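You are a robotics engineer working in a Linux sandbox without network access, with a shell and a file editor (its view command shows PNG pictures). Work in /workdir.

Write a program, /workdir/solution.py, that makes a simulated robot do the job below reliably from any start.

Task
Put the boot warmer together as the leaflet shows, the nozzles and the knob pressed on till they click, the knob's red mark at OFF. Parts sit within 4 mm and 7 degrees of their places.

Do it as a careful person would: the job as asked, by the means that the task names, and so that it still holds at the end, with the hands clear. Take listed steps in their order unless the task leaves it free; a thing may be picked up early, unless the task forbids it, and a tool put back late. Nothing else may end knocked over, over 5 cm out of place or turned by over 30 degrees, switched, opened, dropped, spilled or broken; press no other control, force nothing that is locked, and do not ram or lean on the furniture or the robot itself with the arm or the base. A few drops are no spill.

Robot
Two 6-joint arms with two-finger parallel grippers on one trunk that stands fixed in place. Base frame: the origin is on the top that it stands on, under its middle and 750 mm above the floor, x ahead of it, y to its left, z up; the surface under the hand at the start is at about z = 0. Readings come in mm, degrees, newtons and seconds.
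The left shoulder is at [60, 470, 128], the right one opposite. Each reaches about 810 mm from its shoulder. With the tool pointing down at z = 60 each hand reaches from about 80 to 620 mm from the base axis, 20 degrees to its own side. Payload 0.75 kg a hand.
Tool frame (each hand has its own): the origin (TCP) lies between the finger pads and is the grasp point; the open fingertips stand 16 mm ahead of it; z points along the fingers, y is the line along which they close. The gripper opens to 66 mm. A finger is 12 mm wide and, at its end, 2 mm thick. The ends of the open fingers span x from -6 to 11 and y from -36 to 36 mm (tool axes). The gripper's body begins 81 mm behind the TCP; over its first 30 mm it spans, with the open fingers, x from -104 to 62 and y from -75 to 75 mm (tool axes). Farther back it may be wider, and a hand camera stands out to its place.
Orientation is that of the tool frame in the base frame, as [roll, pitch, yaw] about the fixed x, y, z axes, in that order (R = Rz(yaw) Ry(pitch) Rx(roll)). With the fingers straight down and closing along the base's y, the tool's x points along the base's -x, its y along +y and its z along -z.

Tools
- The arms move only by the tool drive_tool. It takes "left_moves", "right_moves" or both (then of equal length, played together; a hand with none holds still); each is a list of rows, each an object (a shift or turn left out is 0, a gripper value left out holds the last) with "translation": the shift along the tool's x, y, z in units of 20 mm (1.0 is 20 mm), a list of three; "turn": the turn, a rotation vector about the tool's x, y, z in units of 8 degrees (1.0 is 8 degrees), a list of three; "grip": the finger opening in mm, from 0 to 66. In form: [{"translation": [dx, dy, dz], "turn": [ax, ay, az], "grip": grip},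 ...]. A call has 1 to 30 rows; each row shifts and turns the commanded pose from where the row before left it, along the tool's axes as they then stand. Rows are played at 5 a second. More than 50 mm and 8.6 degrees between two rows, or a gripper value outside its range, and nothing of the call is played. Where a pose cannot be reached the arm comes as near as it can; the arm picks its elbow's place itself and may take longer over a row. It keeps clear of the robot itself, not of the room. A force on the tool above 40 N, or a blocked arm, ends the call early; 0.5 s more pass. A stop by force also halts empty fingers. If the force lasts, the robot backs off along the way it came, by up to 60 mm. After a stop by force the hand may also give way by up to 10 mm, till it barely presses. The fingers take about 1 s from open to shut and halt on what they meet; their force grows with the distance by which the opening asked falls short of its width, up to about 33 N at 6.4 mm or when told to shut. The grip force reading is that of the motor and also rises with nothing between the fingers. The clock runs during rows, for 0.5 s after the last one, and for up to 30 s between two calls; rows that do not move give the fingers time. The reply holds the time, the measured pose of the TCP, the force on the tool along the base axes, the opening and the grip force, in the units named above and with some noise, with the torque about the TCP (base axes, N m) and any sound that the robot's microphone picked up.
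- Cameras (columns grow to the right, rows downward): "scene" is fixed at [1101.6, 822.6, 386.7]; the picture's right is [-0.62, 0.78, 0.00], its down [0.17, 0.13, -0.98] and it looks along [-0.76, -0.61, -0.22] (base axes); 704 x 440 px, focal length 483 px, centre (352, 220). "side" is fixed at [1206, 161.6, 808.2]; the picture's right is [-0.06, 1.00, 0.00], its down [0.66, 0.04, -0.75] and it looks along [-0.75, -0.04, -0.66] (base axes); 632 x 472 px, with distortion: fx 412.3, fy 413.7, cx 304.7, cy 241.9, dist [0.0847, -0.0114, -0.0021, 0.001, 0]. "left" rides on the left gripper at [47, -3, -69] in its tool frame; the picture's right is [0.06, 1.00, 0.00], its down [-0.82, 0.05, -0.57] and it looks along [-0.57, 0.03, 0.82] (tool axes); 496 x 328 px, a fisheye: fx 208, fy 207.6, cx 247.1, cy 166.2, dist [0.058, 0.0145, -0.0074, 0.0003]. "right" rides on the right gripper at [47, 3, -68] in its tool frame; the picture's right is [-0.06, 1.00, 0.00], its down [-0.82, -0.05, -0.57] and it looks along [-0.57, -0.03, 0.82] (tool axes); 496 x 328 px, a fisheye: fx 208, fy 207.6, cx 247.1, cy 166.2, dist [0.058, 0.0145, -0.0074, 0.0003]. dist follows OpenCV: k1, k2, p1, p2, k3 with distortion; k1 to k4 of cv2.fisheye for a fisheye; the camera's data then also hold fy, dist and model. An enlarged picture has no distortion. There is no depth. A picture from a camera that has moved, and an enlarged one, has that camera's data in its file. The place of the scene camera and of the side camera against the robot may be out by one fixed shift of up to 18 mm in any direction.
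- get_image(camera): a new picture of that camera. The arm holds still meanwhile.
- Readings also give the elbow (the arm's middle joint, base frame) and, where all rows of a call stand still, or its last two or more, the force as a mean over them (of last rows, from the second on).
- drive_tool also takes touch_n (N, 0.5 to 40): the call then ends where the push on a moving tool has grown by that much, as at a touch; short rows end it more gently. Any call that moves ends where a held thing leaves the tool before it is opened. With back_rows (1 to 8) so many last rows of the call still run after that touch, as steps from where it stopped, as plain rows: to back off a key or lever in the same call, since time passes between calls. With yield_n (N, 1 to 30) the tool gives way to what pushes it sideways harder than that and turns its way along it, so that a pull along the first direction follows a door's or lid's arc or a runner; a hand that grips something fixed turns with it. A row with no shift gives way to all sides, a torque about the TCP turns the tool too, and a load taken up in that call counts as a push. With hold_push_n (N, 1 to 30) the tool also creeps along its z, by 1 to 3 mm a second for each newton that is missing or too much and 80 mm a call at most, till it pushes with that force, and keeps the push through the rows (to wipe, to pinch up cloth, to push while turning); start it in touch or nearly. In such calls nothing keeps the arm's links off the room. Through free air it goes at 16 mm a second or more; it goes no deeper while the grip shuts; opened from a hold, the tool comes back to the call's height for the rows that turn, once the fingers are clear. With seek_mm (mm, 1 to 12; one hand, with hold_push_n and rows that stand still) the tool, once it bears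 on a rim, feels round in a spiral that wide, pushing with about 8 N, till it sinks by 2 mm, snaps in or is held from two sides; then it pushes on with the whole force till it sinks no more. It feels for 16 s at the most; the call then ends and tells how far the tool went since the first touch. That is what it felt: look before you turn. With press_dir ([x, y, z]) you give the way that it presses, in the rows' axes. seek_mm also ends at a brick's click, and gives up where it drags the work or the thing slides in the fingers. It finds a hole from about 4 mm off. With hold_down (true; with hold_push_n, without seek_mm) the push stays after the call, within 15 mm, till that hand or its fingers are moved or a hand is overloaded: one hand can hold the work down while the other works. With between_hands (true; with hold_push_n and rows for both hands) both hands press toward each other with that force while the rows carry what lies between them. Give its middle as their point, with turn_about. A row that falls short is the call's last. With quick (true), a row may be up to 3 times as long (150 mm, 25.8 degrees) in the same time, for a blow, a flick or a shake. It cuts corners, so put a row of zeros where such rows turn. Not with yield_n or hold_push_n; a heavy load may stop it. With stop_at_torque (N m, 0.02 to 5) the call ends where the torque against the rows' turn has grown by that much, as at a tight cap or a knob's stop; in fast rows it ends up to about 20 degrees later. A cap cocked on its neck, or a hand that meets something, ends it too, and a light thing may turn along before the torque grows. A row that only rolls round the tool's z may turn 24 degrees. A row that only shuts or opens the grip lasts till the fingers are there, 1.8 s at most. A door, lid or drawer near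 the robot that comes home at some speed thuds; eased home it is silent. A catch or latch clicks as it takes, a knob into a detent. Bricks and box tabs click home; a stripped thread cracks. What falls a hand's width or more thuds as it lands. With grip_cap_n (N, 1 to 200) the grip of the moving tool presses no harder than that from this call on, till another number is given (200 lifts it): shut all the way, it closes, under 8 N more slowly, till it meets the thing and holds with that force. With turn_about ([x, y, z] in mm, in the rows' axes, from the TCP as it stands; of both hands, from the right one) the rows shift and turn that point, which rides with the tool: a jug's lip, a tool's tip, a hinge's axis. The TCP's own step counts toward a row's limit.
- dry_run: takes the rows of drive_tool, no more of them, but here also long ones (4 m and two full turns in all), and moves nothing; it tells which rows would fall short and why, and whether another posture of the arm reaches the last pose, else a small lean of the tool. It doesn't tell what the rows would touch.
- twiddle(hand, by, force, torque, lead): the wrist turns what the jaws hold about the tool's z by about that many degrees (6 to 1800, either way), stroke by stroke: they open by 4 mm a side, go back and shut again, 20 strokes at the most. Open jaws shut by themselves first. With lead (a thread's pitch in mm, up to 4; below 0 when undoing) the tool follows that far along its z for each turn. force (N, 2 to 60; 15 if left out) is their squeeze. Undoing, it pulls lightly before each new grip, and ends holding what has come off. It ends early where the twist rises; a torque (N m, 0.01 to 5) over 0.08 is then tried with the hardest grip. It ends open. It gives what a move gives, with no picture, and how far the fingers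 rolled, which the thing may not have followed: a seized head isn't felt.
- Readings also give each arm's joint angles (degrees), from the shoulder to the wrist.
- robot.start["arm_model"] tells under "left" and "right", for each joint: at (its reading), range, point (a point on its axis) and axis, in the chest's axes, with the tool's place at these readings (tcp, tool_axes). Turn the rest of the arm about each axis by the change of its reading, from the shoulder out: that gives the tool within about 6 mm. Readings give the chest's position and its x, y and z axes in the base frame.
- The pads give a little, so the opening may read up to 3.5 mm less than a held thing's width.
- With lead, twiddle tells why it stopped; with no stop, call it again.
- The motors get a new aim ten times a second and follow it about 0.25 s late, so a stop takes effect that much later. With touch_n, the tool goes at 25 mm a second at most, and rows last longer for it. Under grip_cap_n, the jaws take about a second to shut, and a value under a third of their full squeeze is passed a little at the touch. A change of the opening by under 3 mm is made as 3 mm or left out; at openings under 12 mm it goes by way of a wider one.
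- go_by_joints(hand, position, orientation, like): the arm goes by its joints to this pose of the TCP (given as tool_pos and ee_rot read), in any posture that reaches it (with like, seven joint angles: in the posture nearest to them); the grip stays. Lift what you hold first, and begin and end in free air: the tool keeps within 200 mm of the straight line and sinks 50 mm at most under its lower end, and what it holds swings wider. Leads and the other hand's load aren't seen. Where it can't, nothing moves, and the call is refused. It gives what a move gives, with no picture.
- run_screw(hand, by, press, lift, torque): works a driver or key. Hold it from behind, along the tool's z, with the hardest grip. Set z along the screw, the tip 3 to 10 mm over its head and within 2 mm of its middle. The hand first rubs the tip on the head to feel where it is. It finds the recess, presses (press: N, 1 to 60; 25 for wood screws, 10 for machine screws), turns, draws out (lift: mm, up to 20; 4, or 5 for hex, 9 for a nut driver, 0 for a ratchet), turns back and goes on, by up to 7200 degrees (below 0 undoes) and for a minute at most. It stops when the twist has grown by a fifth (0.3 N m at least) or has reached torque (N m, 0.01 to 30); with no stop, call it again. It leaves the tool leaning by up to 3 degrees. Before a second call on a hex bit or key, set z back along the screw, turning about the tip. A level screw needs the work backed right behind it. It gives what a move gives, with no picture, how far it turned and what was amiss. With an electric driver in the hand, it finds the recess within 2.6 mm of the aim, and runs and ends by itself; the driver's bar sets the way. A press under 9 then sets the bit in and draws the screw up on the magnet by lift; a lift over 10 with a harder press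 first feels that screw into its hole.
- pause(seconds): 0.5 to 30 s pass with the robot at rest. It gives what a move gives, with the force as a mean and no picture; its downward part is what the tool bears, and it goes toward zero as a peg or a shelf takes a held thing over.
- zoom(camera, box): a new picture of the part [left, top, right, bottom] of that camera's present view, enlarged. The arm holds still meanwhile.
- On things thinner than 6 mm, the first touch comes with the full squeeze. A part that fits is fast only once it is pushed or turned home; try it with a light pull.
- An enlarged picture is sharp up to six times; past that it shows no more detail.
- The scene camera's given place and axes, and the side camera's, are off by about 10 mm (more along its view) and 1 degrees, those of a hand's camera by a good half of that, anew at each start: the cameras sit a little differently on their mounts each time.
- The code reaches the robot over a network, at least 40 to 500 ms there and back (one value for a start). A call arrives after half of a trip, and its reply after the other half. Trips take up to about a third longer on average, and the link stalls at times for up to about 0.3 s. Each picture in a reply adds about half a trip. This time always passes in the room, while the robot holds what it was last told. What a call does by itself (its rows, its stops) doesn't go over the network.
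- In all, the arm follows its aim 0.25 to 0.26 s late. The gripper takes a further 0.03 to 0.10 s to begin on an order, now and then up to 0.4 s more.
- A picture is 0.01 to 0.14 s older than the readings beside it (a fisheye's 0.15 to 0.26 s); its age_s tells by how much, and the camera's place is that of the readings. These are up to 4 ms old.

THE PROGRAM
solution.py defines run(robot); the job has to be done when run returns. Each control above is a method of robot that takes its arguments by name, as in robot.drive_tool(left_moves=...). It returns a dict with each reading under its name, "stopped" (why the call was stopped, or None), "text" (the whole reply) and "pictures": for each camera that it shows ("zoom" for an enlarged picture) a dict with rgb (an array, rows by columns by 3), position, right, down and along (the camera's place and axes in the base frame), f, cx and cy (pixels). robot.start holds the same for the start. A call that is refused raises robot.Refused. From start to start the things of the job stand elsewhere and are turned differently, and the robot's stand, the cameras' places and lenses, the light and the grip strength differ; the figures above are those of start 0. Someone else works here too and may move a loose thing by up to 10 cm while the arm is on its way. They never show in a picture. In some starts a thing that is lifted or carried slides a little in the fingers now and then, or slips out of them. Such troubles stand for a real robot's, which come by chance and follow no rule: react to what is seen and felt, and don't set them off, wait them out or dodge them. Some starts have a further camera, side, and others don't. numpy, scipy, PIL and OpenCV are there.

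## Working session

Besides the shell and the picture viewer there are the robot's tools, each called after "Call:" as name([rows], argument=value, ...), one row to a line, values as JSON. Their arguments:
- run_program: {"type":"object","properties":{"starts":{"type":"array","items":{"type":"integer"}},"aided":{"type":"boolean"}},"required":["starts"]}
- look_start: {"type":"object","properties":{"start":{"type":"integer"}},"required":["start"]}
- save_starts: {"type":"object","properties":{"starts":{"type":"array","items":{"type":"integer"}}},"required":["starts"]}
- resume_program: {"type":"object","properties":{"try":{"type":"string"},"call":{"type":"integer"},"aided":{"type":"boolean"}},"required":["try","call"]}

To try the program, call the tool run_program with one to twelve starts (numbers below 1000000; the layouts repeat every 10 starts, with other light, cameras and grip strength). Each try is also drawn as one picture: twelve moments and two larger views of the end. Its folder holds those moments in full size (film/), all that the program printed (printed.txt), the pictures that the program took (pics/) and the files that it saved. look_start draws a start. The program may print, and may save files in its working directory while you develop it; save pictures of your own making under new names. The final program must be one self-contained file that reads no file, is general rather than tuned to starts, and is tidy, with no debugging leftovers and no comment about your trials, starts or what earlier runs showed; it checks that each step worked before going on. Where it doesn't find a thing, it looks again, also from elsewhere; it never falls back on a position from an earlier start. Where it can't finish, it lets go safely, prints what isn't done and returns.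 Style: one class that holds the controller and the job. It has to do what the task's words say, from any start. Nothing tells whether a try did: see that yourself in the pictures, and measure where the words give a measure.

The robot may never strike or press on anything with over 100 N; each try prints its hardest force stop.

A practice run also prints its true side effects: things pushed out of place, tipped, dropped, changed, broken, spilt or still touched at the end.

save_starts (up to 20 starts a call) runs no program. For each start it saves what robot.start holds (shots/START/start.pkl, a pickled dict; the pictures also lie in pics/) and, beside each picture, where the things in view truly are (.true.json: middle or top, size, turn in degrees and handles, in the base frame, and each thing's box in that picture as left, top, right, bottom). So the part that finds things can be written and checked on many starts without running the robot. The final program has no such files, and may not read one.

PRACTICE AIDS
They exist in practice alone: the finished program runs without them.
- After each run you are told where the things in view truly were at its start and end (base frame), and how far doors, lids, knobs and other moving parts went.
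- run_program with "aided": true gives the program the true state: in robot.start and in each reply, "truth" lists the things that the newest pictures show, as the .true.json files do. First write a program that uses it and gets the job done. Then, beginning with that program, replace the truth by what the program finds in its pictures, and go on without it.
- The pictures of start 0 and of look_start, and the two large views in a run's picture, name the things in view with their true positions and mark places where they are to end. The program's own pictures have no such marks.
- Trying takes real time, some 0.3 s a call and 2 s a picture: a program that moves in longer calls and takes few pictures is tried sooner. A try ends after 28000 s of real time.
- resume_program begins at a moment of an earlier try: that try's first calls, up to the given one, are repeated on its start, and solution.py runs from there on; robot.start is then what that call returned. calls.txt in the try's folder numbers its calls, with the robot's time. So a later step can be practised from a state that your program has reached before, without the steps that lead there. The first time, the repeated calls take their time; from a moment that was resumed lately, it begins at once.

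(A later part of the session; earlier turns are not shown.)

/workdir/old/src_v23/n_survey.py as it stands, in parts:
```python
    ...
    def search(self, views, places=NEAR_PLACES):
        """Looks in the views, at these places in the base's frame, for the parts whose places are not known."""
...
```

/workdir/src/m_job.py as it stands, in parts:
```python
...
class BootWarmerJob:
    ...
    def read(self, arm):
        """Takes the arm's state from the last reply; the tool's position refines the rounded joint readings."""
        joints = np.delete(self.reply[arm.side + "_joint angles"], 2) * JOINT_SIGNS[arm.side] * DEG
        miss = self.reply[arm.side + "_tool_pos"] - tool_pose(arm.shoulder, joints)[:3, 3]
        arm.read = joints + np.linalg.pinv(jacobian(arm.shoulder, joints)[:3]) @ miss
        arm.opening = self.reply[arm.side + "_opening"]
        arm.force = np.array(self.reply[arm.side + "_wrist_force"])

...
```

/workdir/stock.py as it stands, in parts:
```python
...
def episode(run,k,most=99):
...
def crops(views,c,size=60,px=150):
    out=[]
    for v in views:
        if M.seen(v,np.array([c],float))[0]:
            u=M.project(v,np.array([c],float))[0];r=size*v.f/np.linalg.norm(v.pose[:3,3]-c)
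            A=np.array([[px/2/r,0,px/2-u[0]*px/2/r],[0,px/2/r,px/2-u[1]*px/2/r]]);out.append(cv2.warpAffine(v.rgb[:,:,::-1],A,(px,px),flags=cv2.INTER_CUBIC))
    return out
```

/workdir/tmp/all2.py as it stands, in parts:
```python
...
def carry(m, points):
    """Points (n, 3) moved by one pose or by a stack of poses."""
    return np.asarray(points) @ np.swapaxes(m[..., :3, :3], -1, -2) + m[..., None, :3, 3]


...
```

```bash
cd /workdir && cat x_log.py x_dev.py x4.py x7.py stock.py replay.py tr.py dv.sh build.py; nproc; free -g
```

```text
import pickle,time
np.set_printoptions(precision=2,suppress=True,linewidth=170)
class Spy:
    def __init__(s,rb): s.rb=rb;s.start=rb.start;s.Refused=rb.Refused;s.log=[('start',{},rb.start)];s.truth=rb.start.get('truth')
    def __getattr__(s,name):
        def call(**kw):
            r=getattr(s.rb,name)(**kw);s.log.append((name,kw,r));return r
        return call
    def save(s):
        pickle.dump(s.log,open('log.pkl','wb'))
def slim(v):
    d={k:x for k,x in vars(v).items() if k not in('layers','maps')};return Record(**d)
def draw(v,things,others=(),s=1,col=(255,0,255),im=None):
    if im is None: im=cv2.resize(v.rgb[:,:,::-1],None,fx=s,fy=s,interpolation=cv2.INTER_CUBIC)
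    X,u,n=visible_edges(v,things,others,6)
    for a in (u+0.5)*s-0.5: cv2.circle(im,(int(round(a[0]*8)),int(round(a[1]*8))),5,col,-1,cv2.LINE_AA,3)
    return im
class Dev(BootWarmerJob):
    count=0;first=0
    def say(self,*a):
        print(len(self.robot.log)-1+self.first,'%.0f'%self.reply['t'],*a,file=self.out,flush=True)
    def note(self,tag,views=(),part=None,fit=None,seat=None,**k):
        o=''
        if fit: o+=' score %.2f n%d'%(fit.score,fit.count)
        if fit and tag in('pick','hold','joint','seated'):
            c=middle_of(part);o+=' moved %s %s'%(carry(fit.motion,[c])[0]-c,turn_of(fit.motion[:3,:3])/DEG)
        if seat:
            r=inverse(seat_pose(seat))@part.pose;o+=' vs seat %s lean %s'%(r[:3,3],r[:2,2]/DEG)+(' yaw %.1f'%(np.arctan2(r[1,0],r[0,0])/DEG) if part.model is KNOB else '')
        if 'goal' in k:
            a=k['arm'];g=gap(k['goal']@k['grasp'],self.tool(a)@k['grasp']);o+=' off %s %s F %s op %.1f'%(g[:3],g[3:]/DEG,a.force,a.opening)
        if 'told' in k: o+=' '+' | '.join(l for l in k['told'].split('\n') if any(w in l for w in('sound','click','hear','micro')))
        if 'way' in k:
            w=k['way'];o+=' %s m%.1f at %s%s'%(w.part.model.name,w.merit,middle_of(w.part).round(),'' if standing(w.part) else 'L')
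            if np.isfinite(w.merit):
                h=w.holds[0];o+=' %s %s tilt%.0f%s z%.0f b%.0f sk%.0f op%.0f q%s'%(w.arm.side,'seat' if w.seat else 'PINCH',np.arccos(-h[2,2])/DEG,' flip' if h[2,0]>0 else '',aim_of(h)[2],np.linalg.norm(h[:3,3]-aim_of(h)),np.arcsin(abs(h[2,1]))/DEG,w.opening,(posture(w.arm.shoulder,w.part.pose@h)/DEG).round())
        if 'text' in k: o+=' '+str(k['text'])
        if views: o+=' #%d'%self.count
        for v in views:
            im=draw(v,[part],self.solids_but(part,*[a.held for a in self.arms],*[p for p in self.parts if p.model is part.model and np.linalg.norm(middle_of(p)-middle_of(part))<30]))
            if seat: im=draw(v,[seat.host],solids_of([part]),col=(0,255,255),im=im)
            cv2.putText(im,'%d %s'%(self.count,tag),(4,20),0,0.7,(0,0,255),2)
            cv2.imwrite('n%03d.jpg'%self.count,im);self.count+=1
        self.say(tag+o)
    def survey(self):
        super().survey();self.say([(p.model.name[:5],round(float(p.merit),2)) for p in self.parts],list(self.fixed))
    def advance(self,model):
        self.keep('s%d.pkl'%(len(self.robot.log)-1+self.first));super().advance(model)
    def keep(self,name):
        st={k:v for k,v in vars(self).items() if k not in('robot','reply','out','sightings','survey')};st['sightings']=[]
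        pickle.dump(st,open(name,'wb'))
    @classmethod
    def resumed(cls,rb,path,n=None):
        j=cls.__new__(cls);j.robot=rb;j.reply=rb.start;j.out=open('dev.txt','w');j.restore(path)
        if n is not None: j.lenses=pickle.load(open('/workdir/shots/%d/start.pkl'%n,'rb'))['pictures']
        return j
    def restore(self,path):
        st=pickle.load(open(path,'rb'));models={m.name:m for m in KIT+(BASE,BOARD,LEAFLET)}
        self.__dict__.update(st)
        for t in self.furniture()+self.parts: t.model=models[t.model.name]
        self.first=int(''.join(c for c in path.split('/')[-1] if c.isdigit()))
RESUME=None
def run(robot):
    import traceback
    rb=Spy(robot)
    try:
        if RESUME:
            j=Dev.resumed(rb,RESUME);j.survey=lambda:None;j.mark_error=0
        else:
            j=Dev(rb);j.out=open('dev.txt','w')
        j.do();print('cpu %.0f'%time.process_time())
    except Exception: print(traceback.format_exc()[-900:])
    finally:
        for name,kw,r in rb.log[1:]: r.pop('pictures',None)
        rb.save()
class Gone(Exception): pass
class Clumsy(Dev):
    due=None;drops=0
    def pick(self,way):
        self.due=None
        if self.inject and self.drops<4 and self.dice.uniform()<0.38: self.due=self.dice.choice(['lift','carry'])
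        super().pick(way)
    def lift_path(self,arm):
        p=super().lift_path(arm);self.now='lift';return p
    def go(self,arm,goal,grip=None):
        self.now='carry';super().go(arm,goal,grip)
    def follow(self,arm,path,grip=None,free=True):
        now,self.now=getattr(self,'now',None),None
        if not(arm.held and arm.held is not self.leaflet and now and now==self.due and len(path)>6): return super().follow(arm,path,grip,free)
        self.due=None;self.drops+=1;k=int(self.dice.integers(4,8) if now=='lift' else self.dice.integers(2,len(path)-3));part=arm.held
        super().follow(arm,path[:k]);c0=middle_of(thing(part.model,self.tool(arm)@arm.grasp));before=self.truths(self.reply)
        super().follow(arm,path[k:k+4],min(66,arm.opening+10));r=self.robot.pause(seconds=3);inB=lambda p:carry(inverse(self.base.pose),[p])[0].round().astype(int).tolist()
        new=[(n,inB(c),t) for n,c,t in self.truths(r) if not any(n==m and np.linalg.norm(c-d)<8 for m,d,_ in before)]
        self.say('DROP',part.model.name[:5],now,'from',inB(c0),'->',new)
        if any(c[2]<-100 for _,c,_ in new): raise Gone()
        self.focus=np.clip(self.tool(arm)[:3,3],(150,-250,30),(700,300,30));raise Trouble('dropped on purpose')
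    def truths(self,r): return [(t['name'][:5],np.array(t['centre']),t['tilt']) for t in r.get('truth') or [] if any(w in t['name'] for w in('tube','nozzle','knob'))]
    def survey(self):
        super().survey();self.inject=not self.precarious()
    def take_stock(self):
        super().take_stock();self.keep('k%d.pkl'%(len(self.robot.log)-1))
def run(robot):
    import traceback
    rb=Spy(robot)
    try:
        j=Clumsy(rb);j.out=open('dev.txt','w');j.dice=np.random.default_rng(int(abs(robot.start['left_tool_pos'][0]*10)));j.do();print('cpu %.0f'%time.process_time())
    except Gone: print('on the floor')
    except Exception: print(traceback.format_exc()[-900:])
    finally:
        for name,kw,r in rb.log[1:]: r.pop('pictures',None)
        rb.save()
# episode(run,k): job state after the take_stock that ended at call k, its views, and the truths
import glob,json,pickle,cv2,numpy as np,sys,os,time
src=''.join(open(f).read() for f in sorted(glob.glob('/workdir/src/*.py')))+'\n'+open('/workdir/x_log.py').read()+'\n'+open('/workdir/x_dev.py').read()
import __main__
exec(compile(src,'all','exec'),__main__.__dict__)
M=__main__
class Rb:
    class Refused(Exception): pass
    log=[0]
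_logs={}
def episode(run,k,most=99):
    d=glob.glob('/workdir/runs/'+run+'*')[0]
    if d not in _logs: _logs.clear();_logs[d]=pickle.load(open(d+'/log.pkl','rb'))
    log=_logs[d];files=sorted(glob.glob(d+'/pics/*_zoom.png'),key=lambda f:int(f.split('/')[-1].split('_')[0]));z=[i for i,l in enumerate(log) if l[0]=='zoom']
    j=M.Dev.__new__(M.Dev);j.robot=Rb();j.out=sys.stdout;j.restore(d+'/k%d.pkl'%k)
    a=max(i for i in range(k) if log[i][0]=='pause' or log[i][2].get('stopped'))
    views=[];truth={}
    for i in range(a,k+1):
        n,kw,r=log[i]
        for t in r.get('truth') or []:
            if any(w in t['name'] for w in('tube','nozzle','knob')) and i>a+1: truth[t['name']+str([round(c/12) for c in t['centre']])]=t
        if n!='zoom':
            j.reply=r
            for arm in j.arms: j.read(arm)
            continue
        if len(views)>=most: continue
        f=files[z.index(i)];p=json.load(open(f[:-3]+'json'));p['rgb']=cv2.imread(f)[:,:,::-1]
        own=next((arm for arm in j.arms if arm.side==kw['camera']),None)
        corr=j.tool(own)@own.lens@M.inverse(M.tool_pose(own.shoulder,own.read)) if own else j.fixed[kw['camera']]
        bl=[s for arm in j.arms for s in M.arm_solids(arm.shoulder,j.joints(arm),arm.opening)[-2 if arm is own else 0:]]
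        v=M.make_view(p,corr,bl);v.camera=kw['camera'];v.arm=own
        if own: j.register([v],[j.base,j.board],v.pose,M.spread_of(3,0.7))
        views.append(v)
    return j,views,list(truth.values())
def crops(views,c,size=60,px=150):
    out=[]
    for v in views:
        if M.seen(v,np.array([c],float))[0]:
            u=M.project(v,np.array([c],float))[0];r=size*v.f/np.linalg.norm(v.pose[:3,3]-c)
            A=np.array([[px/2/r,0,px/2-u[0]*px/2/r],[0,px/2/r,px/2-u[1]*px/2/r]]);out.append(cv2.warpAffine(v.rgb[:,:,::-1],A,(px,px),flags=cv2.INTER_CUBIC))
    return out
# usage: from replay import *;  j=at('022_start16',526) ; j.reply=reply(k)
import glob,json,pickle,cv2,numpy as np,sys,os
src=''.join(open(f).read() for f in sorted(glob.glob('/workdir/src/*.py')))+'\n'+open('/workdir/x_log.py').read()+'\n'+open('/workdir/x_dev.py').read()
import __main__
exec(compile(src,'all','exec'),__main__.__dict__)
class Fake:
    class Refused(Exception): pass
    def __init__(s,run,k):
        s.d=glob.glob('/workdir/runs/'+run+'*')[0];s.full=pickle.load(open(s.d+'/log.pkl','rb'));s.k=k;s.start=s.full[k][2];s.log=[0]
        s.files=sorted(glob.glob(s.d+'/pics/*_zoom.png'),key=lambda f:int(f.split('/')[-1].split('_')[0]));s.z=[i for i,l in enumerate(s.full) if l[0]=='zoom'];assert len(s.z)==len(s.files),(len(s.z),len(s.files))
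    def next(s,name):
        s.k+=1;s.log.append(0);n,kw,r=s.full[s.k];assert n==name,(s.k,n,name)
        if n=='zoom':
            f=s.files[s.z.index(s.k)];p=json.load(open(f[:-3]+'json'));p['rgb']=cv2.imread(f)[:,:,::-1];r=dict(r,pictures={'zoom':p})
        return r
    def zoom(s,**k): return s.next('zoom')
    def drive_tool(s,**k): return s.next('drive_tool')
def at(run,k):
    rb=Fake(run,k);os.makedirs('/workdir/tmp/rp',exist_ok=True);os.chdir('/workdir/tmp/rp')
    last=next(l[2] for l in rb.full[k::-1] if l[0]!='zoom');rb.start=last
    j=__main__.Dev.resumed(rb,rb.d+'/s%d.pkl'%k);j.out=sys.stdout;return j
import pickle,sys,glob
import numpy as np
# usage: tr.py RUN first last [name]  -> changes of true places
d=glob.glob('/workdir/runs/'+sys.argv[1]+'*')[0];log=pickle.load(open(d+'/log.pkl','rb'));a,b=int(sys.argv[2]),int(sys.argv[3]);pat=sys.argv[4] if len(sys.argv)>4 else ''
seen=set()
for k,(n,kw,r) in enumerate(log):
    new=[]
    for t in r.get('truth') or []:
        key=(t['name'],tuple(t['centre']),t.get('tilt'))
        if key not in seen and pat in t['name']: new.append('%s %s y%d t%d'%(t['name'][:5],[int(c) for c in t['centre']],t.get('yaw',0),t.get('tilt',0)))
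        seen.add(key)
    if a<=k<=b and (new or r.get('stopped')):
        s=[x[:-6] for x in kw if x.endswith('_moves')]
        print(k,(r[s[0]+'_tool_pos'],r[s[0]+'_wrist_force'],r[s[0]+'_opening']) if s else n,r.get('stopped') or '',*new)
# usage: dv.sh RUNGLOB [pattern]
for d in /workdir/runs/$1*; do echo "== $d"; grep -E "${2:-plan|TROUBLE|rest|slide|track|stock|snap|^[0-9]+ [0-9]+ \[}" $d/dev.txt | sed 's/\.\([] ]\)/\1/g; s/  */ /g; s/\[ /[/g; s/ \]/]/g' | cut -c1-${3:-190}; done
import sys,glob
s=''.join(open(f).read() for f in sorted(glob.glob('/workdir/src/*.py')))
for f in sys.argv[1:]: s+='\n\n'+open(f).read()
open('/workdir/solution.py','w').write(s)
2
               total        used        free      shared  buff/cache   available
Mem:               3           0           3           0           0           3
Swap:              0           0           0
```

```bash
cd /workdir && grep -n "" runs/026_start45/dev.txt | awk -F: '{print}' | cut -c1-220 | sed -n '/ 4[0-9][0-9] /p' | head -70; python3 tr.py 026_start45 440 490 | cut -c1-200 | head -80
```

```text
50:169 433 track base 0.2 score 0.64 n1230
51:169 433 track board 0.8 score 0.81 n917
52:169 433 track leaflet 1.4 score 0.67 n397
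53:169 433 stock [('boot ', 1.52), ('knob', 1.37), ('boot ', 1.33), ('mitte', 1.45), ('mitte', 1.4), ('short', 0.34), ('long ', 1.27), ('long ', 1.26), ('short', 1.31)]
54:169 433 found [('short', array([252., 160.,  18.]), 0.04, 1.24)]
55:174 457 stock [('boot ', 1.54), ('knob', 1.28), ('boot ', 1.36), ('mitte', 1.46), ('mitte', 1.4), ('short', 0.3), ('long ', 1.27), ('long ', 1.26), ('short', 1.31)]
56:174 457 found [('short', array([252., 160.,  18.]), 0.04, 1.22)]
57:174 457 plan short tube m-4.2 at [252. 160.  18.]L left seat tilt45 z58 b6 sk0 op52 q[-80.  25. 109.  41.  72.  48.]
58:174 457 TROUBLE the leaflet cannot be moved
59:184 496 track base 0.2 score 0.64 n1229
60:184 496 track board 0.8 score 0.81 n929
61:184 496 track leaflet 0.5 score 0.73 n347
62:184 496 stock [('boot ', 1.53), ('knob', 1.35), ('boot ', 1.33), ('mitte', 1.43), ('mitte', 1.37), ('long ', 1.28), ('long ', 1.22), ('short', 1.31), ('short', 1.23)]
63:184 496 found []
64:184 496 plan short tube m-6.9 at [252. 160.  18.]L left seat tilt45 z58 b6 sk0 op52 q[-80.  24. 109.  41.  72.  48.]
65:184 496 TROUBLE the leaflet cannot be moved
442 ([396.0, 44.9, 192.3], [-0.2, -0.2, -1.0], 39.8)  mitte [399, 48, 204] y159 t0
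443 ([395.4, 47.0, 195.2], [1.1, 2.2, -0.4], 39.8)  mitte [399, 50, 207] y159 t1
446 ([396.0, 47.1, 195.1], [-0.1, 2.2, -0.2], 39.8)  mitte [399, 50, 207] y160 t0
447 ([394.9, 47.1, 193.7], [0.2, -0.5, -2.0], 39.8)  mitte [398, 50, 205] y160 t1
448 ([397.9, 46.2, 180.6], [-0.7, 0.1, 1.9], 39.8)  short [400, 50, 110] y133 t1 mitte [401, 49, 192] y160 t1
449 ([397.6, 47.1, 180.0], [0.2, 1.9, 2.7], 39.8)  mitte [401, 50, 191] y160 t1
450 ([396.6, 46.5, 178.8], [-0.8, 0.1, 5.7], 39.8)  short [400, 50, 110] y133 t0 mitte [400, 49, 190] y159 t1
451 ([396.6, 46.3, 177.1], [-1.3, -0.1, 6.5], 39.8)  mitte [400, 49, 189] y159 t1
453 ([394.4, 47.0, 210.8], [-0.4, 1.1, 0.0], 39.8)  short [397, 50, 144] y133 t0 mitte [397, 50, 222] y159 t0
454 ([437.2, -38.7, 170.4], [0.0, -0.3, 0.4], 39.8)  short [426, -59, 112] y-165 t27 mitte [441, -27, 182] y-137 t26
455 ([401.5, 41.9, 212.3], [3.3, 2.0, 1.2], 39.8)  short [403, 47, 150] y-137 t3 mitte [401, 49, 228] y-111 t1
456 ([398.3, 43.5, 195.9], [3.9, 3.1, 1.1], 39.8)  short [399, 49, 133] y-138 t2 mitte [398, 50, 212] y-111 t0
458 ([398.7, 42.2, 203.3], [2.6, 1.1, -0.6], 39.8)  short [399, 47, 141] y-138 t2 mitte [399, 49, 219] y-112 t2
459 ([396.7, 43.2, 213.9], [-1.5, -0.8, -0.9], 39.8)  short [400, 47, 151] y-158 t2 mitte [399, 49, 229] y-132 t1
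460 ([397.8, 43.9, 197.3], [0.2, 1.1, 0.2], 39.8)  short [401, 48, 134] y-158 t2 mitte [400, 49, 213] y-132 t0
462 ([395.7, 43.2, 206.0], [-0.5, -0.7, -1.0], 39.8)  short [399, 47, 143] y-158 t2 mitte [398, 49, 221] y-132 t1
463 ([400.6, 43.4, 218.3], [3.0, 5.6, 0.7], 39.8)  short [401, 45, 153] y154 t4 mitte [403, 49, 231] y180 t2
464 ([396.4, 45.6, 217.6], [1.5, 3.1, -1.0], 39.8)  short [398, 49, 152] y153 t2 mitte [399, 50, 231] y179 t1
465 ([395.5, 44.7, 199.1], [1.1, -0.1, 1.0], 39.8)  short [397, 48, 134] y153 t2 mitte [398, 49, 212] y179 t0
467 ([394.1, 45.6, 205.8], [-0.2, 0.7, -1.3], 39.8)  short [395, 49, 141] y153 t2 mitte [396, 50, 219] y179 t1
469 ([392.8, 45.2, 244.1], [0.4, 0.0, -2.0], 39.8)  short [393, 49, 180] y153 t3 mitte [395, 50, 258] y179 t1
470 ([135.6, -56.7, 188.7], [0.6, 4.7, 0.3], 39.8)  short [139, -78, 129] y-119 t28 mitte [129, -43, 198] y-91 t27
471 ([8.4, -135.8, 126.8], [0.6, 1.7, 1.9], 39.8)  short [6, -130, 61] y-92 t3 mitte [3, -130, 139] y-66 t1
472 ([8.1, -130.8, 65.0], [-1.4, -0.5, 15.3], 30.3)  short [5, -127, 53] y-105 t0 mitte [5, -127, 122] y-82 t0
474 ([7.8, -132.1, 47.4], [-0.8, 1.2, 28.5], 30.3)  short [4, -128, 53] y-106 t0 mitte [4, -128, 122] y-83 t0
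475 ([8.7, -134.6, 28.1], [-0.2, 8.6, 33.7], 30.3)  short [5, -130, 53] y-105 t0 mitte [5, -130, 122] y-82 t0
476 ([8.8, -135.0, 27.6], [-1.4, 8.1, 33.8], 30.3)  short [5, -131, 53] y-105 t0 mitte [5, -131, 122] y-82 t0
478 ([6.7, -145.8, 20.5], [-0.5, -1.1, -0.4], 51.7) stopped in row 1 (right hand): the force on the tool passed its limit at 58 N (the readings are from after the stop); the commanded pose is now the 
479 ([6.8, -146.0, 20.3], [0.5, -0.7, 0.1], 30.3)  short [0, -141, 53] y-103 t0 mitte [0, -141, 122] y-80 t0
480 ([8.1, -144.9, 59.7], [-0.1, 0.3, -2.6], 30.3)  short [1, -140, 92] y-103 t1 mitte [0, -140, 162] y-80 t1
481 ([25.5, -156.7, 55.6], [0.5, 2.0, -1.4], 30.3)  short [19, -151, 88] y-106 t1 mitte [20, -152, 158] y-82 t1
483 ([27.5, -157.0, 39.6], [0.1, 0.4, -1.1], 30.3)  short [21, -152, 72] y-106 t1 mitte [22, -152, 142] y-83 t1
484 ([25.4, -159.2, 21.0], [-1.6, -0.1, -0.7], 30.3)  short [19, -154, 54] y-106 t1 mitte [20, -153, 123] y-82 t1
485 ([25.6, -159.5, 20.4], [1.1, 0.3, 1.1], 30.3)  short [19, -154, 53] y-106 t1 mitte [20, -153, 122] y-82 t1
487 ([24.7, -160.9, 20.7], [0.0, -3.1, 3.4], 60.5)  short [19, -155, 53] y-105 t0 mitte [19, -155, 122] y-82 t0
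488 ([63.9, -184.7, 49.5], [-0.5, -1.0, -1.3], 61.2)  short [18, -155, 53] y-105 t0 mitte [18, -155, 122] y-82 t0
```

```bash
cd /workdir && awk '$1>=416 && $1<=495' runs/026_start45/dev.txt | sed 's/\.\([] ]\)/\1/g; s/  */ /g; s/\[ /[/g; s/ \]/]/g' | cut -c1-200
```

```text
416 1194 seated score 0.70 n255 moved [-0.04 -1.15 0.03] [0.16 -0.44 -0] vs seat [-0.45 -0.97 0.03] lean [-0.43 0.2] #47
416 1194 plan mitten nozzle m-3.5 at [347 -110 27]L right seat tilt55 z18 b7 sk0 op61 q[34 27 106 64 59 24]
420 1210 pick score 0.94 n160 moved [0.64 3.35 2.79] [0.61 0.72 0.18] #48
424 1220 soft (40.5, 6.9)
425 1222 soft (40.5, 7.1)
426 1223 firm (39.8, 26.5)
426 1223 grip off [0.86 0.08 0.39] [-0.06 -0.27 0.32] F [-1.2 -0.3 0.1] op 39.8
426 1223 lift (array([0., 0., 0]), array([True, True, True, True]))
428 1226 hold score 0.78 n142 moved [0.77 0.35 -0.09] [0.32 -0.13 0.64] #49
432 1241 hold score 0.89 n89 moved [-0.82 -0.75 -0.72] [-0.02 -0.71 -0.25] #50
432 1241 hand score 0.75 n112 vs seat [0.29 -2.13 33.15] lean [1.4 -0.47] #51
434 1241 joint score 0.70 n318 moved [0.56 -0.09 -0.16] [0.13 0.1 0] vs seat [-0.06 -1.78 32.99] lean [1.42 -0.3] #52
439 1248 hold score 0.89 n90 moved [-0.07 0.19 -0.21] [0 0.21 0.08] #55
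439 1248 hand score 0.77 n98 vs seat [-0.07 -0.51 25.8] lean [0.46 0.25] #56
441 1248 joint score 0.74 n320 moved [-0.02 -0.2 0] [0.12 -0.06 -0] vs seat [-0 -0.42 25.8] lean [0.59 0.3] #57
447 1258 above off [-0.95 0.67 25.88] [0.29 -0.01 0.28] F [0.2 -0.5 -2] op 39.8
448 1262 entry off [2.39 -0.35 12.75] [0.35 -0.82 0.24] F [-0.7 0.1 1.9] op 39.8 
450 1266 push 3 off [0.73 -0.21 10.88] [0.92 -0.58 -0.06] F [-0.8 0.1 5.7] op 39.8 
451 1267 push 7 off [0.72 -0.42 9.17] [0.87 -0.54 -0.07] F [-1.3 -0.1 6.5] op 39.8 
457 1288 hold score 0.81 n87 moved [-0.67 0.2 0.14] [0.41 0.05 0.22] #60
457 1288 unseen
461 1296 hold score 0.88 n89 moved [0.15 -0.28 -0] [-0.3 0.24 -0.04] #61
461 1296 unseen
466 1311 hold score 0.90 n92 moved [0.13 -0.45 0.28] [-0.06 0.27 -0.15] #62
466 1311 unseen
467 1313 TROUBLE the mitten nozzle does not go into its place
469 1316 rest (array([8.71, -134.83, 37]), array([0., 0., 1]))
473 1342 hold score 0.36 n112 moved [6.64 -4.9 11.57] [0.58 1.57 0.34] #63
476 1350 push 3 off [3.16 4.03 5.47] [1.24 -0.29 -0.33] F [-1.4 8.1 33.8] op 30.3 
478 1352 TROUBLE stopped in row 1 (right hand): the force on the tool passed its limit at 58 N (the readings are from after the stop); the commanded pose is now the measured one
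480 1356 rest (array([28.42, -154.72, 37]), array([0., 0., 1]))
482 1360 hold score 0.42 n94 moved [4.11 -3.61 9.54] [7.46 10.83 0.22] #64
485 1366 push 3 off [-0.35 -0.82 -1.88] [-0.46 -0.09 0.09] F [1.1 0.3 1.1] op 30.3 
489 1372 rested score 0.31 n168
489 1372 TROUBLE the mitten nozzle did not stay where it was set down
```

```bash
cd /workdir && cat > t_push.py <<'E'
import glob,re,sys
import numpy as np
rows={}
for d in sorted(glob.glob('runs/0[2-9]*')):
    try: L=open(d+'/dev.txt').read().split('\n')
    except: continue
    kind=None;cur=None
    for l in L:
        w=l.split()
        if len(w)<3: continue
        if w[2]=='plan': kind=w[3];cur=None
        if w[2]=='entry' : cur=[];rows.setdefault(kind,[]).append((d[5:],cur))
        if w[2] in('rest',): cur=None
        if cur is not None and w[2] in('entry','push'):
            z=float(re.search(r'off \[([^\]]*)\]',l).group(1).split()[2]);F=float(re.search(r'F \[([^\]]*)\]',l).group(1).split()[2])
            cur.append('%s:%.0f%s'%(w[3] if w[2]=='push' else 'e',z,'*' if 'snap' in l else ''))
for k in sys.argv[1:]:
    print(k)
    for d,c in rows[k]: print('  ',d,' '.join(c))
E
python3 t_push.py knob mitten boot | cut -c1-100
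```

```text
knob
   021_start3 e:4 3:5 7:1 11:1 15:1 18:1 22:-1*
   021_start6 e:1 3:1 7:1 11:1 15:1 18:1 22:-0*
   021_start7 e:2 3:1 7:1 11:1 15:0 18:1 22:-0*
   022_start16 e:3 3:2 7:2 11:2 15:0*
   022_start5 e:2 3:2 7:2 11:2 15:1 18:0*
   022_start7 e:1 3:1 7:1 11:1 15:0 18:-1*
   023_start20 e:2 3:2 7:2 3:2 7:2 11:1 15:1 18:1 22:1 26:0 30:-7*
   023_start21 e:2 3:2 7:2 3:2 7:2 11:2 15:1 18:1 22:0 26:-0 30:-5 3:2 7:1 11:1 14:1 18:0 22:-0*
   023_start24 e:2 3:2 7:1 3:2 7:2 11:1 15:1 18:1 22:0*
   023_start26 e:1 3:2 7:1 3:1 7:1 11:1 15:1 18:1 22:-0*
   023_start28 e:2 3:1 7:1 3:1 7:1 11:1 15:1 18:0 22:0 26:-1*
   023_start29 e:1 3:1 7:1 3:1 7:1 11:1 15:1 18:-0*
   025_start22 e:2 3:1 7:1 3:1 7:1 11:1 15:0 18:-1*
   025_start33 e:5 3:5 7:3 3:4 7:3 11:1 15:1 18:-0*
   025_start39 e:1 3:1 7:1 3:1 7:1 11:0 15:-1*
   025_start40 e:3 3:1 7:1 3:1 7:1 11:0 15:-1*
   026_start36 e:1 3:1 7:1 3:1 7:1 11:1 15:-1*
   026_start45 e:2 3:2 7:2 3:2 7:2 11:2 15:2 18:0*
   026_start47 e:2 3:1 7:1 3:1 7:1 11:1 15:1 18:-0*
   026_start48 e:2 3:3 7:2 3:2 7:2 11:1 15:1 18:0*
mitten
   021_start3 e:12 3:6 7:5 11:5 15:5 18:4 22:-1*
   021_start3 e:12 3:6 7:6 11:5 15:4 18:-1*
   021_start6 e:12 3:7 7:6 11:5 15:4 18:3 22:-0*
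   021_start6 e:13 3:6 7:6 11:5 15:4 18:0*
   021_start7 e:13 3:7 7:6 11:5 15:5 18:4 22:0*
   021_start7 e:10 3:6 7:5 11:4 15:4 18:-0*
   022_start16 e:12 3:6 7:5 11:5 15:4 18:4 22:-0*
   022_start16 e:13 3:8 7:7 11:6 15:5 18:4 22:-0*
   022_start5 e:11 3:8 7:6 11:5 15:3 18:-0*
   022_start5 e:10 3:6 7:5 11:5 15:4 18:0*
   022_start7 e:20
   022_start7 e:11 3:8 7:6 11:5 15:4 18:1 22:-0*
   022_start7 e:12 3:6 7:6 11:5 15:4 18:0*
   023_start20 e:12 3:6 7:6 3:6 7:6 11:5 15:1*
   023_start21 e:12 3:6 7:5 3:5 7:5 11:4 15:4 18:-0*
   023_start21 e:8 3:4 7:4 3:4 7:4 11:4 15:3 18:0*
   023_start24 e:10 3:5 7:5 3:5 7:5 11:4 15:0*
   023_start24 e:12 3:10 7:7 3:7 7:7 11:5 15:4 18:4 22:-0*
   023_start28 e:20
   023_start28 e:10 3:5 7:5 3:5 7:5 11:4 15:4 18:3 22:-1*
   023_start28 e:10 3:5 7:5 3:5 7:5 11:5 15:5 18:4 22:4 26:-0*
   023_start29 e:12 3:7 7:6 3:6 7:6 11:5 15:5 18:0*
   023_start29 e:12 3:9 7:6 3:6 7:6 11:5 15:4 18:-0*
   025_start22 e:10 3:8 7:6 3:6 7:5 11:5 15:3 18:1 22:0*
   025_start22 e:11 3:6 7:6 3:6 7:5 11:5 15:4 18:-0*
   025_start33 e:10 3:6 7:6 3:6 7:6 11:5 15:5 18:3 22:-0*
   025_start33 e:12 3:7 7:6 3:6 7:5 11:5 15:4 18:-1*
   025_start39 e:6 3:5 7:5 3:5 7:5 11:4 15:4 18:4 22:3 26:-1*
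   025_start39 e:12 3:10 7:7 3:7 7:7 11:6 15:5 18:2 22:1*
   025_start40 e:12 3:9 7:7 3:7 7:6 11:5 15:5 18:4 22:-1*
   025_start40 e:13 3:7 7:6 3:6 7:6 11:5 15:4 18:-1*
   026_start36 e:13 3:8 7:6 3:6 7:6 11:5 15:4 18:4 22:-0*
   026_start36 e:13 3:8 7:7 3:7 7:6 11:5 15:4 18:0*
   026_start45 e:13 3:11 7:9
   026_start47 e:12 3:8 7:6 3:6 7:6 11:5 15:4 18:4 22:-0*
   026_start47 e:9 3:6 7:5 3:5 7:5 11:4 15:4 18:3 22:-1*
   026_start48 e:20
   026_start48 e:13 3:7 7:6 3:6 7:6 11:5 15:4 18:0*
   026_start48 e:12 3:6 7:6 3:6 7:6 11:5 15:4 18:0*
boot
   021_start3 e:12 3:6 7:5 11:4 15:4 18:3 22:1 26:-0*
   021_start3 e:7 3:5 7:5 11:4 15:4 18:-0*
   021_start6 e:13 3:6 7:6 11:5 15:5 18:0*
   021_start7 e:8 3:5 7:5 11:4 15:4 18:4 22:-0*
   022_start16 e:12 3:6 7:6 11:5 15:5 18:4 22:3 26:-0*
   022_start16 e:14 3:14 7:14 11:14 15:14 18:14 22:13 26:10 30:10
   022_start5 e:11 3:6 7:6 11:6 15:5 18:2*
   022_start5 e:12 3:7 7:6 11:4 15:4 18:0*
   022_start7 e:12 3:7 7:7 11:6 15:5 18:4 22:0*
   022_start7 e:13 3:6 7:5 11:5 15:3 18:0*
   023_start21 e:8 3:7 7:6 3:6 7:6 11:4 15:4 18:0*
   023_start21 e:13 3:6 7:6 3:6 7:5 11:5 15:5 18:3 22:1*
   023_start24 e:7 3:5 7:5 3:5 7:5 11:4 15:4 18:2 22:-0*
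   023_start24 e:12 3:6 7:5 3:5 7:5 11:5 15:4 18:3 22:-1*
   023_start28 e:12 3:6 7:6 3:6 7:5 11:5 15:4 18:3 22:0*
   023_start28 e:10 3:9 7:7 3:7 7:6 11:6 15:5 18:4 22:0*
   023_start29 e:9 3:6 7:6 3:6 7:6 11:5 15:3 18:3 22:0*
   025_start22 e:8 3:6 7:5 3:5 7:5 11:4 15:4 18:0*
   025_start22 e:9 3:6 7:6 3:6 7:5 11:5 15:5 18:4 22:3 26:-0*
   025_start33 e:9 3:5 7:5 3:5 7:5 11:4 15:4 18:0*
   025_start33 e:11 3:6 7:6 3:6 7:6 11:5 15:5 18:4 22:0*
   025_start39 e:8 3:6 7:6 3:6 7:6 11:5 15:5 18:4 22:4 26:0*
   025_start39 e:12 3:7 7:6 3:6 7:6 11:6 15:5 18:4 22:4 26:0*
   025_start40 e:13 3:7 7:6 3:6 7:5 11:5 15:5 18:4 22:1*
   025_start40 e:9 3:6 7:5 3:5 7:5 11:5 15:4 18:0*
   026_start36 e:12 3:6 7:6 3:6 7:5 11:5 15:5 18:4 22:0*
   026_start36 e:11 3:6 7:6 3:6 7:6 11:6 15:5 18:5 22:0*
   026_start47 e:10 3:6 7:6 3:6 7:6 11:5 15:5 18:0*
   026_start47 e:8 3:5 7:5 3:5 7:5 11:4 15:2 18:-0*
   026_start48 e:7 3:6 7:5 3:5 7:5 11:5 15:3 18:-0*
   026_start48 e:8 3:6 7:5 3:5 7:5 11:5 15:4 18:3 22:0*
```

```bash
cd /workdir && grep -n -B14 -A16 "push 26 .* 10\.\|push 26 off \[[^]]* 9\.[5-9]" runs/022_start16/dev.txt | sed 's/\.\([] ]\)/\1/g; s/  */ /g; s/\[ /[/g; s/ \]/]/g' | cut -c1-170 | tail -42
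```

```text
224-544 1176 hold score 0.49 n173 moved [-1.02 -3.03 -2.28] [-15.87 7.76 0.86] #117
225-544 1176 hand score 0.62 n39 vs seat [9.35 7.18 29.23] lean [-15.45 -8.14] #118
226-546 1176 joint score 0.32 n396 moved [-0.03 0.18 -0.04] [0.06 -0.03 -0] vs seat [9.24 6.99 29.18] lean [-15.39 -8.11] #119
227-553 1186 hold score 0.41 n190 moved [2.11 -0.36 -4.74] [1.61 -4.96 0.41] #122
228-553 1186 hand score 0.68 n66 vs seat [-2.85 2.64 21.48] lean [4.89 -2.11] #123
229-555 1186 joint score 0.33 n410 moved [0.05 1.4 0.19] [-0.33 -0.57 -0.04] vs seat [-3.85 1.87 21.71] lean [5.16 -2.71] #124
230-561 1195 above off [-0.53 0.04 21.14] [0.16 0.46 0.42] F [0.2 -0.3 -0.9] op 47.1
231-562 1198 entry off [-2 -0.81 14.16] [-0.84 0.04 -0.14] F [-2.9 0.9 5.7] op 47.1 
232-564 1202 push 3 off [-1.24 0.41 14.19] [-1.23 -0.73 -0.04] F [-4.1 1.2 9.5] op 47.1 
233-565 1203 push 7 off [-1.14 0.31 14.09] [-1.25 -0.72 -0.04] F [1.4 -0.9 15.5] op 47.1 
234-566 1204 push 11 off [-1.14 0.31 13.99] [-1.2 -0.62 -0.05] F [-1.3 -0.3 19.3] op 47.1 
235-567 1206 push 15 off [-1.25 0.21 13.89] [-1.15 -0.52 -0.07] F [0.8 -1 22.8] op 47.1 
236-568 1207 push 18 off [-1.25 0.11 13.59] [-1.04 -0.31 -0.08] F [1.4 -1.3 25.6] op 47.1 
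237-569 1208 push 22 off [-1.15 0.62 12.99] [-1.06 -0.53 -0.05] F [-0.5 0.2 28.6] op 47.1 
238:570 1209 push 26 off [-0.45 1.94 9.9] [-1.09 -1.68 0.1] F [-2.3 2.9 29.5] op 47.4 
239-571 1210 push 30 off [-0.25 2.04 9.8] [-1.04 -1.59 0.14] F [2 0.6 37] op 47.1 
240-575 1215 seated score 0.18 n135 moved [0.74 3.6 -6.66] [1.92 -0.17 0.02] vs seat [-3.25 -3.21 -6.76] lean [1.24 1.47] #127
241-576 1215 seated score 0.19 n177 moved [-4.54 -1.03 -2.69] [-0.21 -1.91 0] vs seat [3.53 -1.08 -2.52] lean [1.44 -1.27] #128
242-577 1215 seated score 0.24 n129 moved [-3.74 2.88 -1.3] [-1.57 1.28 0.01] vs seat [2.51 -4.19 -1.28] lean [-1.95 -0.55] #129
243-577 1215 TROUBLE the boot nozzle is not to be seen in its place
244-589 1241 track base 0.4 score 0.55 n1126
245-589 1241 track board 0.3 score 0.80 n931
246-589 1241 track leaflet 2.4 score 0.64 n216
247-589 1241 stock [('mitte', 1.47), ('knob', 1.4), ('short', 0.92), ('short', 1.07), ('long ', 1.17), ('mitte', 1.59), ('long ', 1.19), ('boot ', 0.45), ('boot ', 1.44)]
248-602 1294 stock [('mitte', 1.35), ('knob', 1.43), ('short', 0.87), ('short', 0.98), ('long ', 1.0), ('mitte', 1.51), ('long ', 1.19), ('boot ', 0.37), ('boot ', 1.35)]
249-617 1363 stock [('mitte', 1.35), ('knob', 1.42), ('short', 0.89), ('short', 0.95), ('long ', 0.88), ('mitte', 1.5), ('long ', 1.16), ('boot ', 0.4), ('boot ', 1.35)]
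250-617 1363 TROUBLE a boot nozzle was not found
251-629 1397 track base 0.5 score 0.55 n1126
252-629 1397 track board 0.3 score 0.80 n945
253-629 1397 track leaflet 3.1 score 0.69 n189
254-629 1397 stock [('mitte', 1.44), ('knob', 1.46), ('short', 0.91), ('short', 1.03), ('long ', 0.88), ('mitte', 1.57), ('long ', 1.16), ('boot ', 1.44)]
```

```bash
cd /workdir && ls runs/026_start41/k*.pkl runs/026_start45/k*.pkl runs/026_start{36,47,48}/k*.pkl | sed 's/runs.026_start//' | tr '\n' ' '; echo; grep -E "DROP|found|TROUBLE|plan" runs/026_start41/dev.txt | sed 's/\.\([] ]\)/\1/g; s/  */ /g; s/\[ /[/g; s/ \]/]/g; s/array//g' | cut -c1-170
```

```text
36/k629.pkl 41/k109.pkl 41/k196.pkl 41/k227.pkl 41/k263.pkl 41/k293.pkl 41/k326.pkl 45/k174.pkl 45/k184.pkl 45/k195.pkl 45/k208.pkl 45/k220.pkl 45/k354.pkl 45/k549.pkl 45/k614.pkl 45/k685.pkl 45/k750.pkl 45/k87.pkl 47/k556.pkl 48/k268.pkl 48/k309.pkl 48/k346.pkl 48/k390.pkl 48/k708.pkl 48/k95.pkl 
62 157 plan knob m-3.8 at [413 255 10] left seat tilt15 z11 b13 sk0 op52 q[-32 13 116 3 36 -10]
77 228 DROP knob carry from [20, 31, 163] -> [('timer', [34, 25, 77], 70)]
77 228 TROUBLE dropped on purpose
98 264 found [('knob', ([772., 672., 14]), 0.01, 1.52)]
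103 318 found [('knob', ([-194., 121., 17]), -0.01, 1.34)]
109 369 found [('knob', ([747., 607., 13]), 0.03, 1.03)]
109 369 plan knob m-2.1 at [747 607 13]L left PINCH tilt128 flip z12 b13 sk10 op54 q[14 54 53 -19 34 -141]
113 417 TROUBLE the knob is no longer where it was
132 445 found [('knob', ([487., 274., 28]), -0.26, 1.2)]
139 507 found [('knob', ([-193., 121., 17]), -0.02, 1.35)]
144 552 found [('knob', ([776., 682., 12]), -0.01, 1.03)]
149 603 found [('knob', ([181., -8., 26]), 0.09, 1.03)]
157 663 found []
167 732 found []
182 823 found []
196 911 found []
196 911 TROUBLE a knob was not found
214 969 found [('knob', ([351., 118., 27]), -0.39, 1.19)]
221 1029 found [('knob', ([-185., 120., 14]), -0.0, 1.29)]
227 1081 found [('knob', ([771., 669., 15]), -0.0, 1.06)]
227 1081 plan knob m-4.3 at [771 669 15]L left PINCH tilt120 z12 b14 sk38 op54 q[12 59 47 34 26 -23]
231 1127 TROUBLE the knob is no longer where it was
252 1162 found [('knob', ([487., 273., 28]), -0.29, 1.22)]
257 1208 found [('knob', ([-191., 121., 18]), -0.01, 1.35)]
263 1257 found [('knob', ([775., 680., 12]), -0.01, 1.07)]
263 1257 plan knob m-inf at [775 680 12]L
263 1257 TROUBLE no hand can take the knob
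282 1316 found [('knob', ([351., 118., 27]), -0.39, 1.19)]
288 1374 found [('knob', ([-188., 120., 14]), 0.01, 1.28)]
293 1425 found [('knob', ([777., 684., 20]), -0.01, 1.0)]
293 1425 plan knob m-8.6 at [777 684 20]L left PINCH tilt115 z12 b15 sk10 op40 q[10 64 39 48 34 24]
297 1472 TROUBLE the knob is no longer where it was
317 1503 found [('knob', ([351., 118., 27]), -0.4, 1.2)]
322 1560 found [('knob', ([-188., 120., 13]), -0.0, 1.26)]
326 1603 found [('knob', ([774., 678., 13]), -0.01, 1.07)]
326 1603 plan knob m-inf at [774 678 13]L
326 1603 TROUBLE no hand can take the knob
```

```bash
cd /workdir && cat > t_ph.py <<'E'
from stock import *
from __main__ import *
j,views,tr=episode('026_start41',109)
print(len(views),[v.camera for v in views])
rows=[]
for c in ([772,672,14],[-194,121,17],[747,607,13],[487,274,28],[351,118,27],carry(j.base.pose,[[34,25,77]])[0]):
    cr=crops(views,np.array(c,float),50,120)[:12]
    cr+= [np.zeros((120,120,3),np.uint8)]*(12-len(cr));rows.append(np.hstack(cr))
cv2.imwrite('tmp/a.jpg',np.vstack(rows))
E
python3 t_ph.py
```

```text
18 ['scene', 'scene', 'side', 'side', 'left', 'left', 'scene', 'scene', 'scene', 'scene', 'side', 'side', 'side', 'side', 'left', 'left', 'left', 'left']
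```

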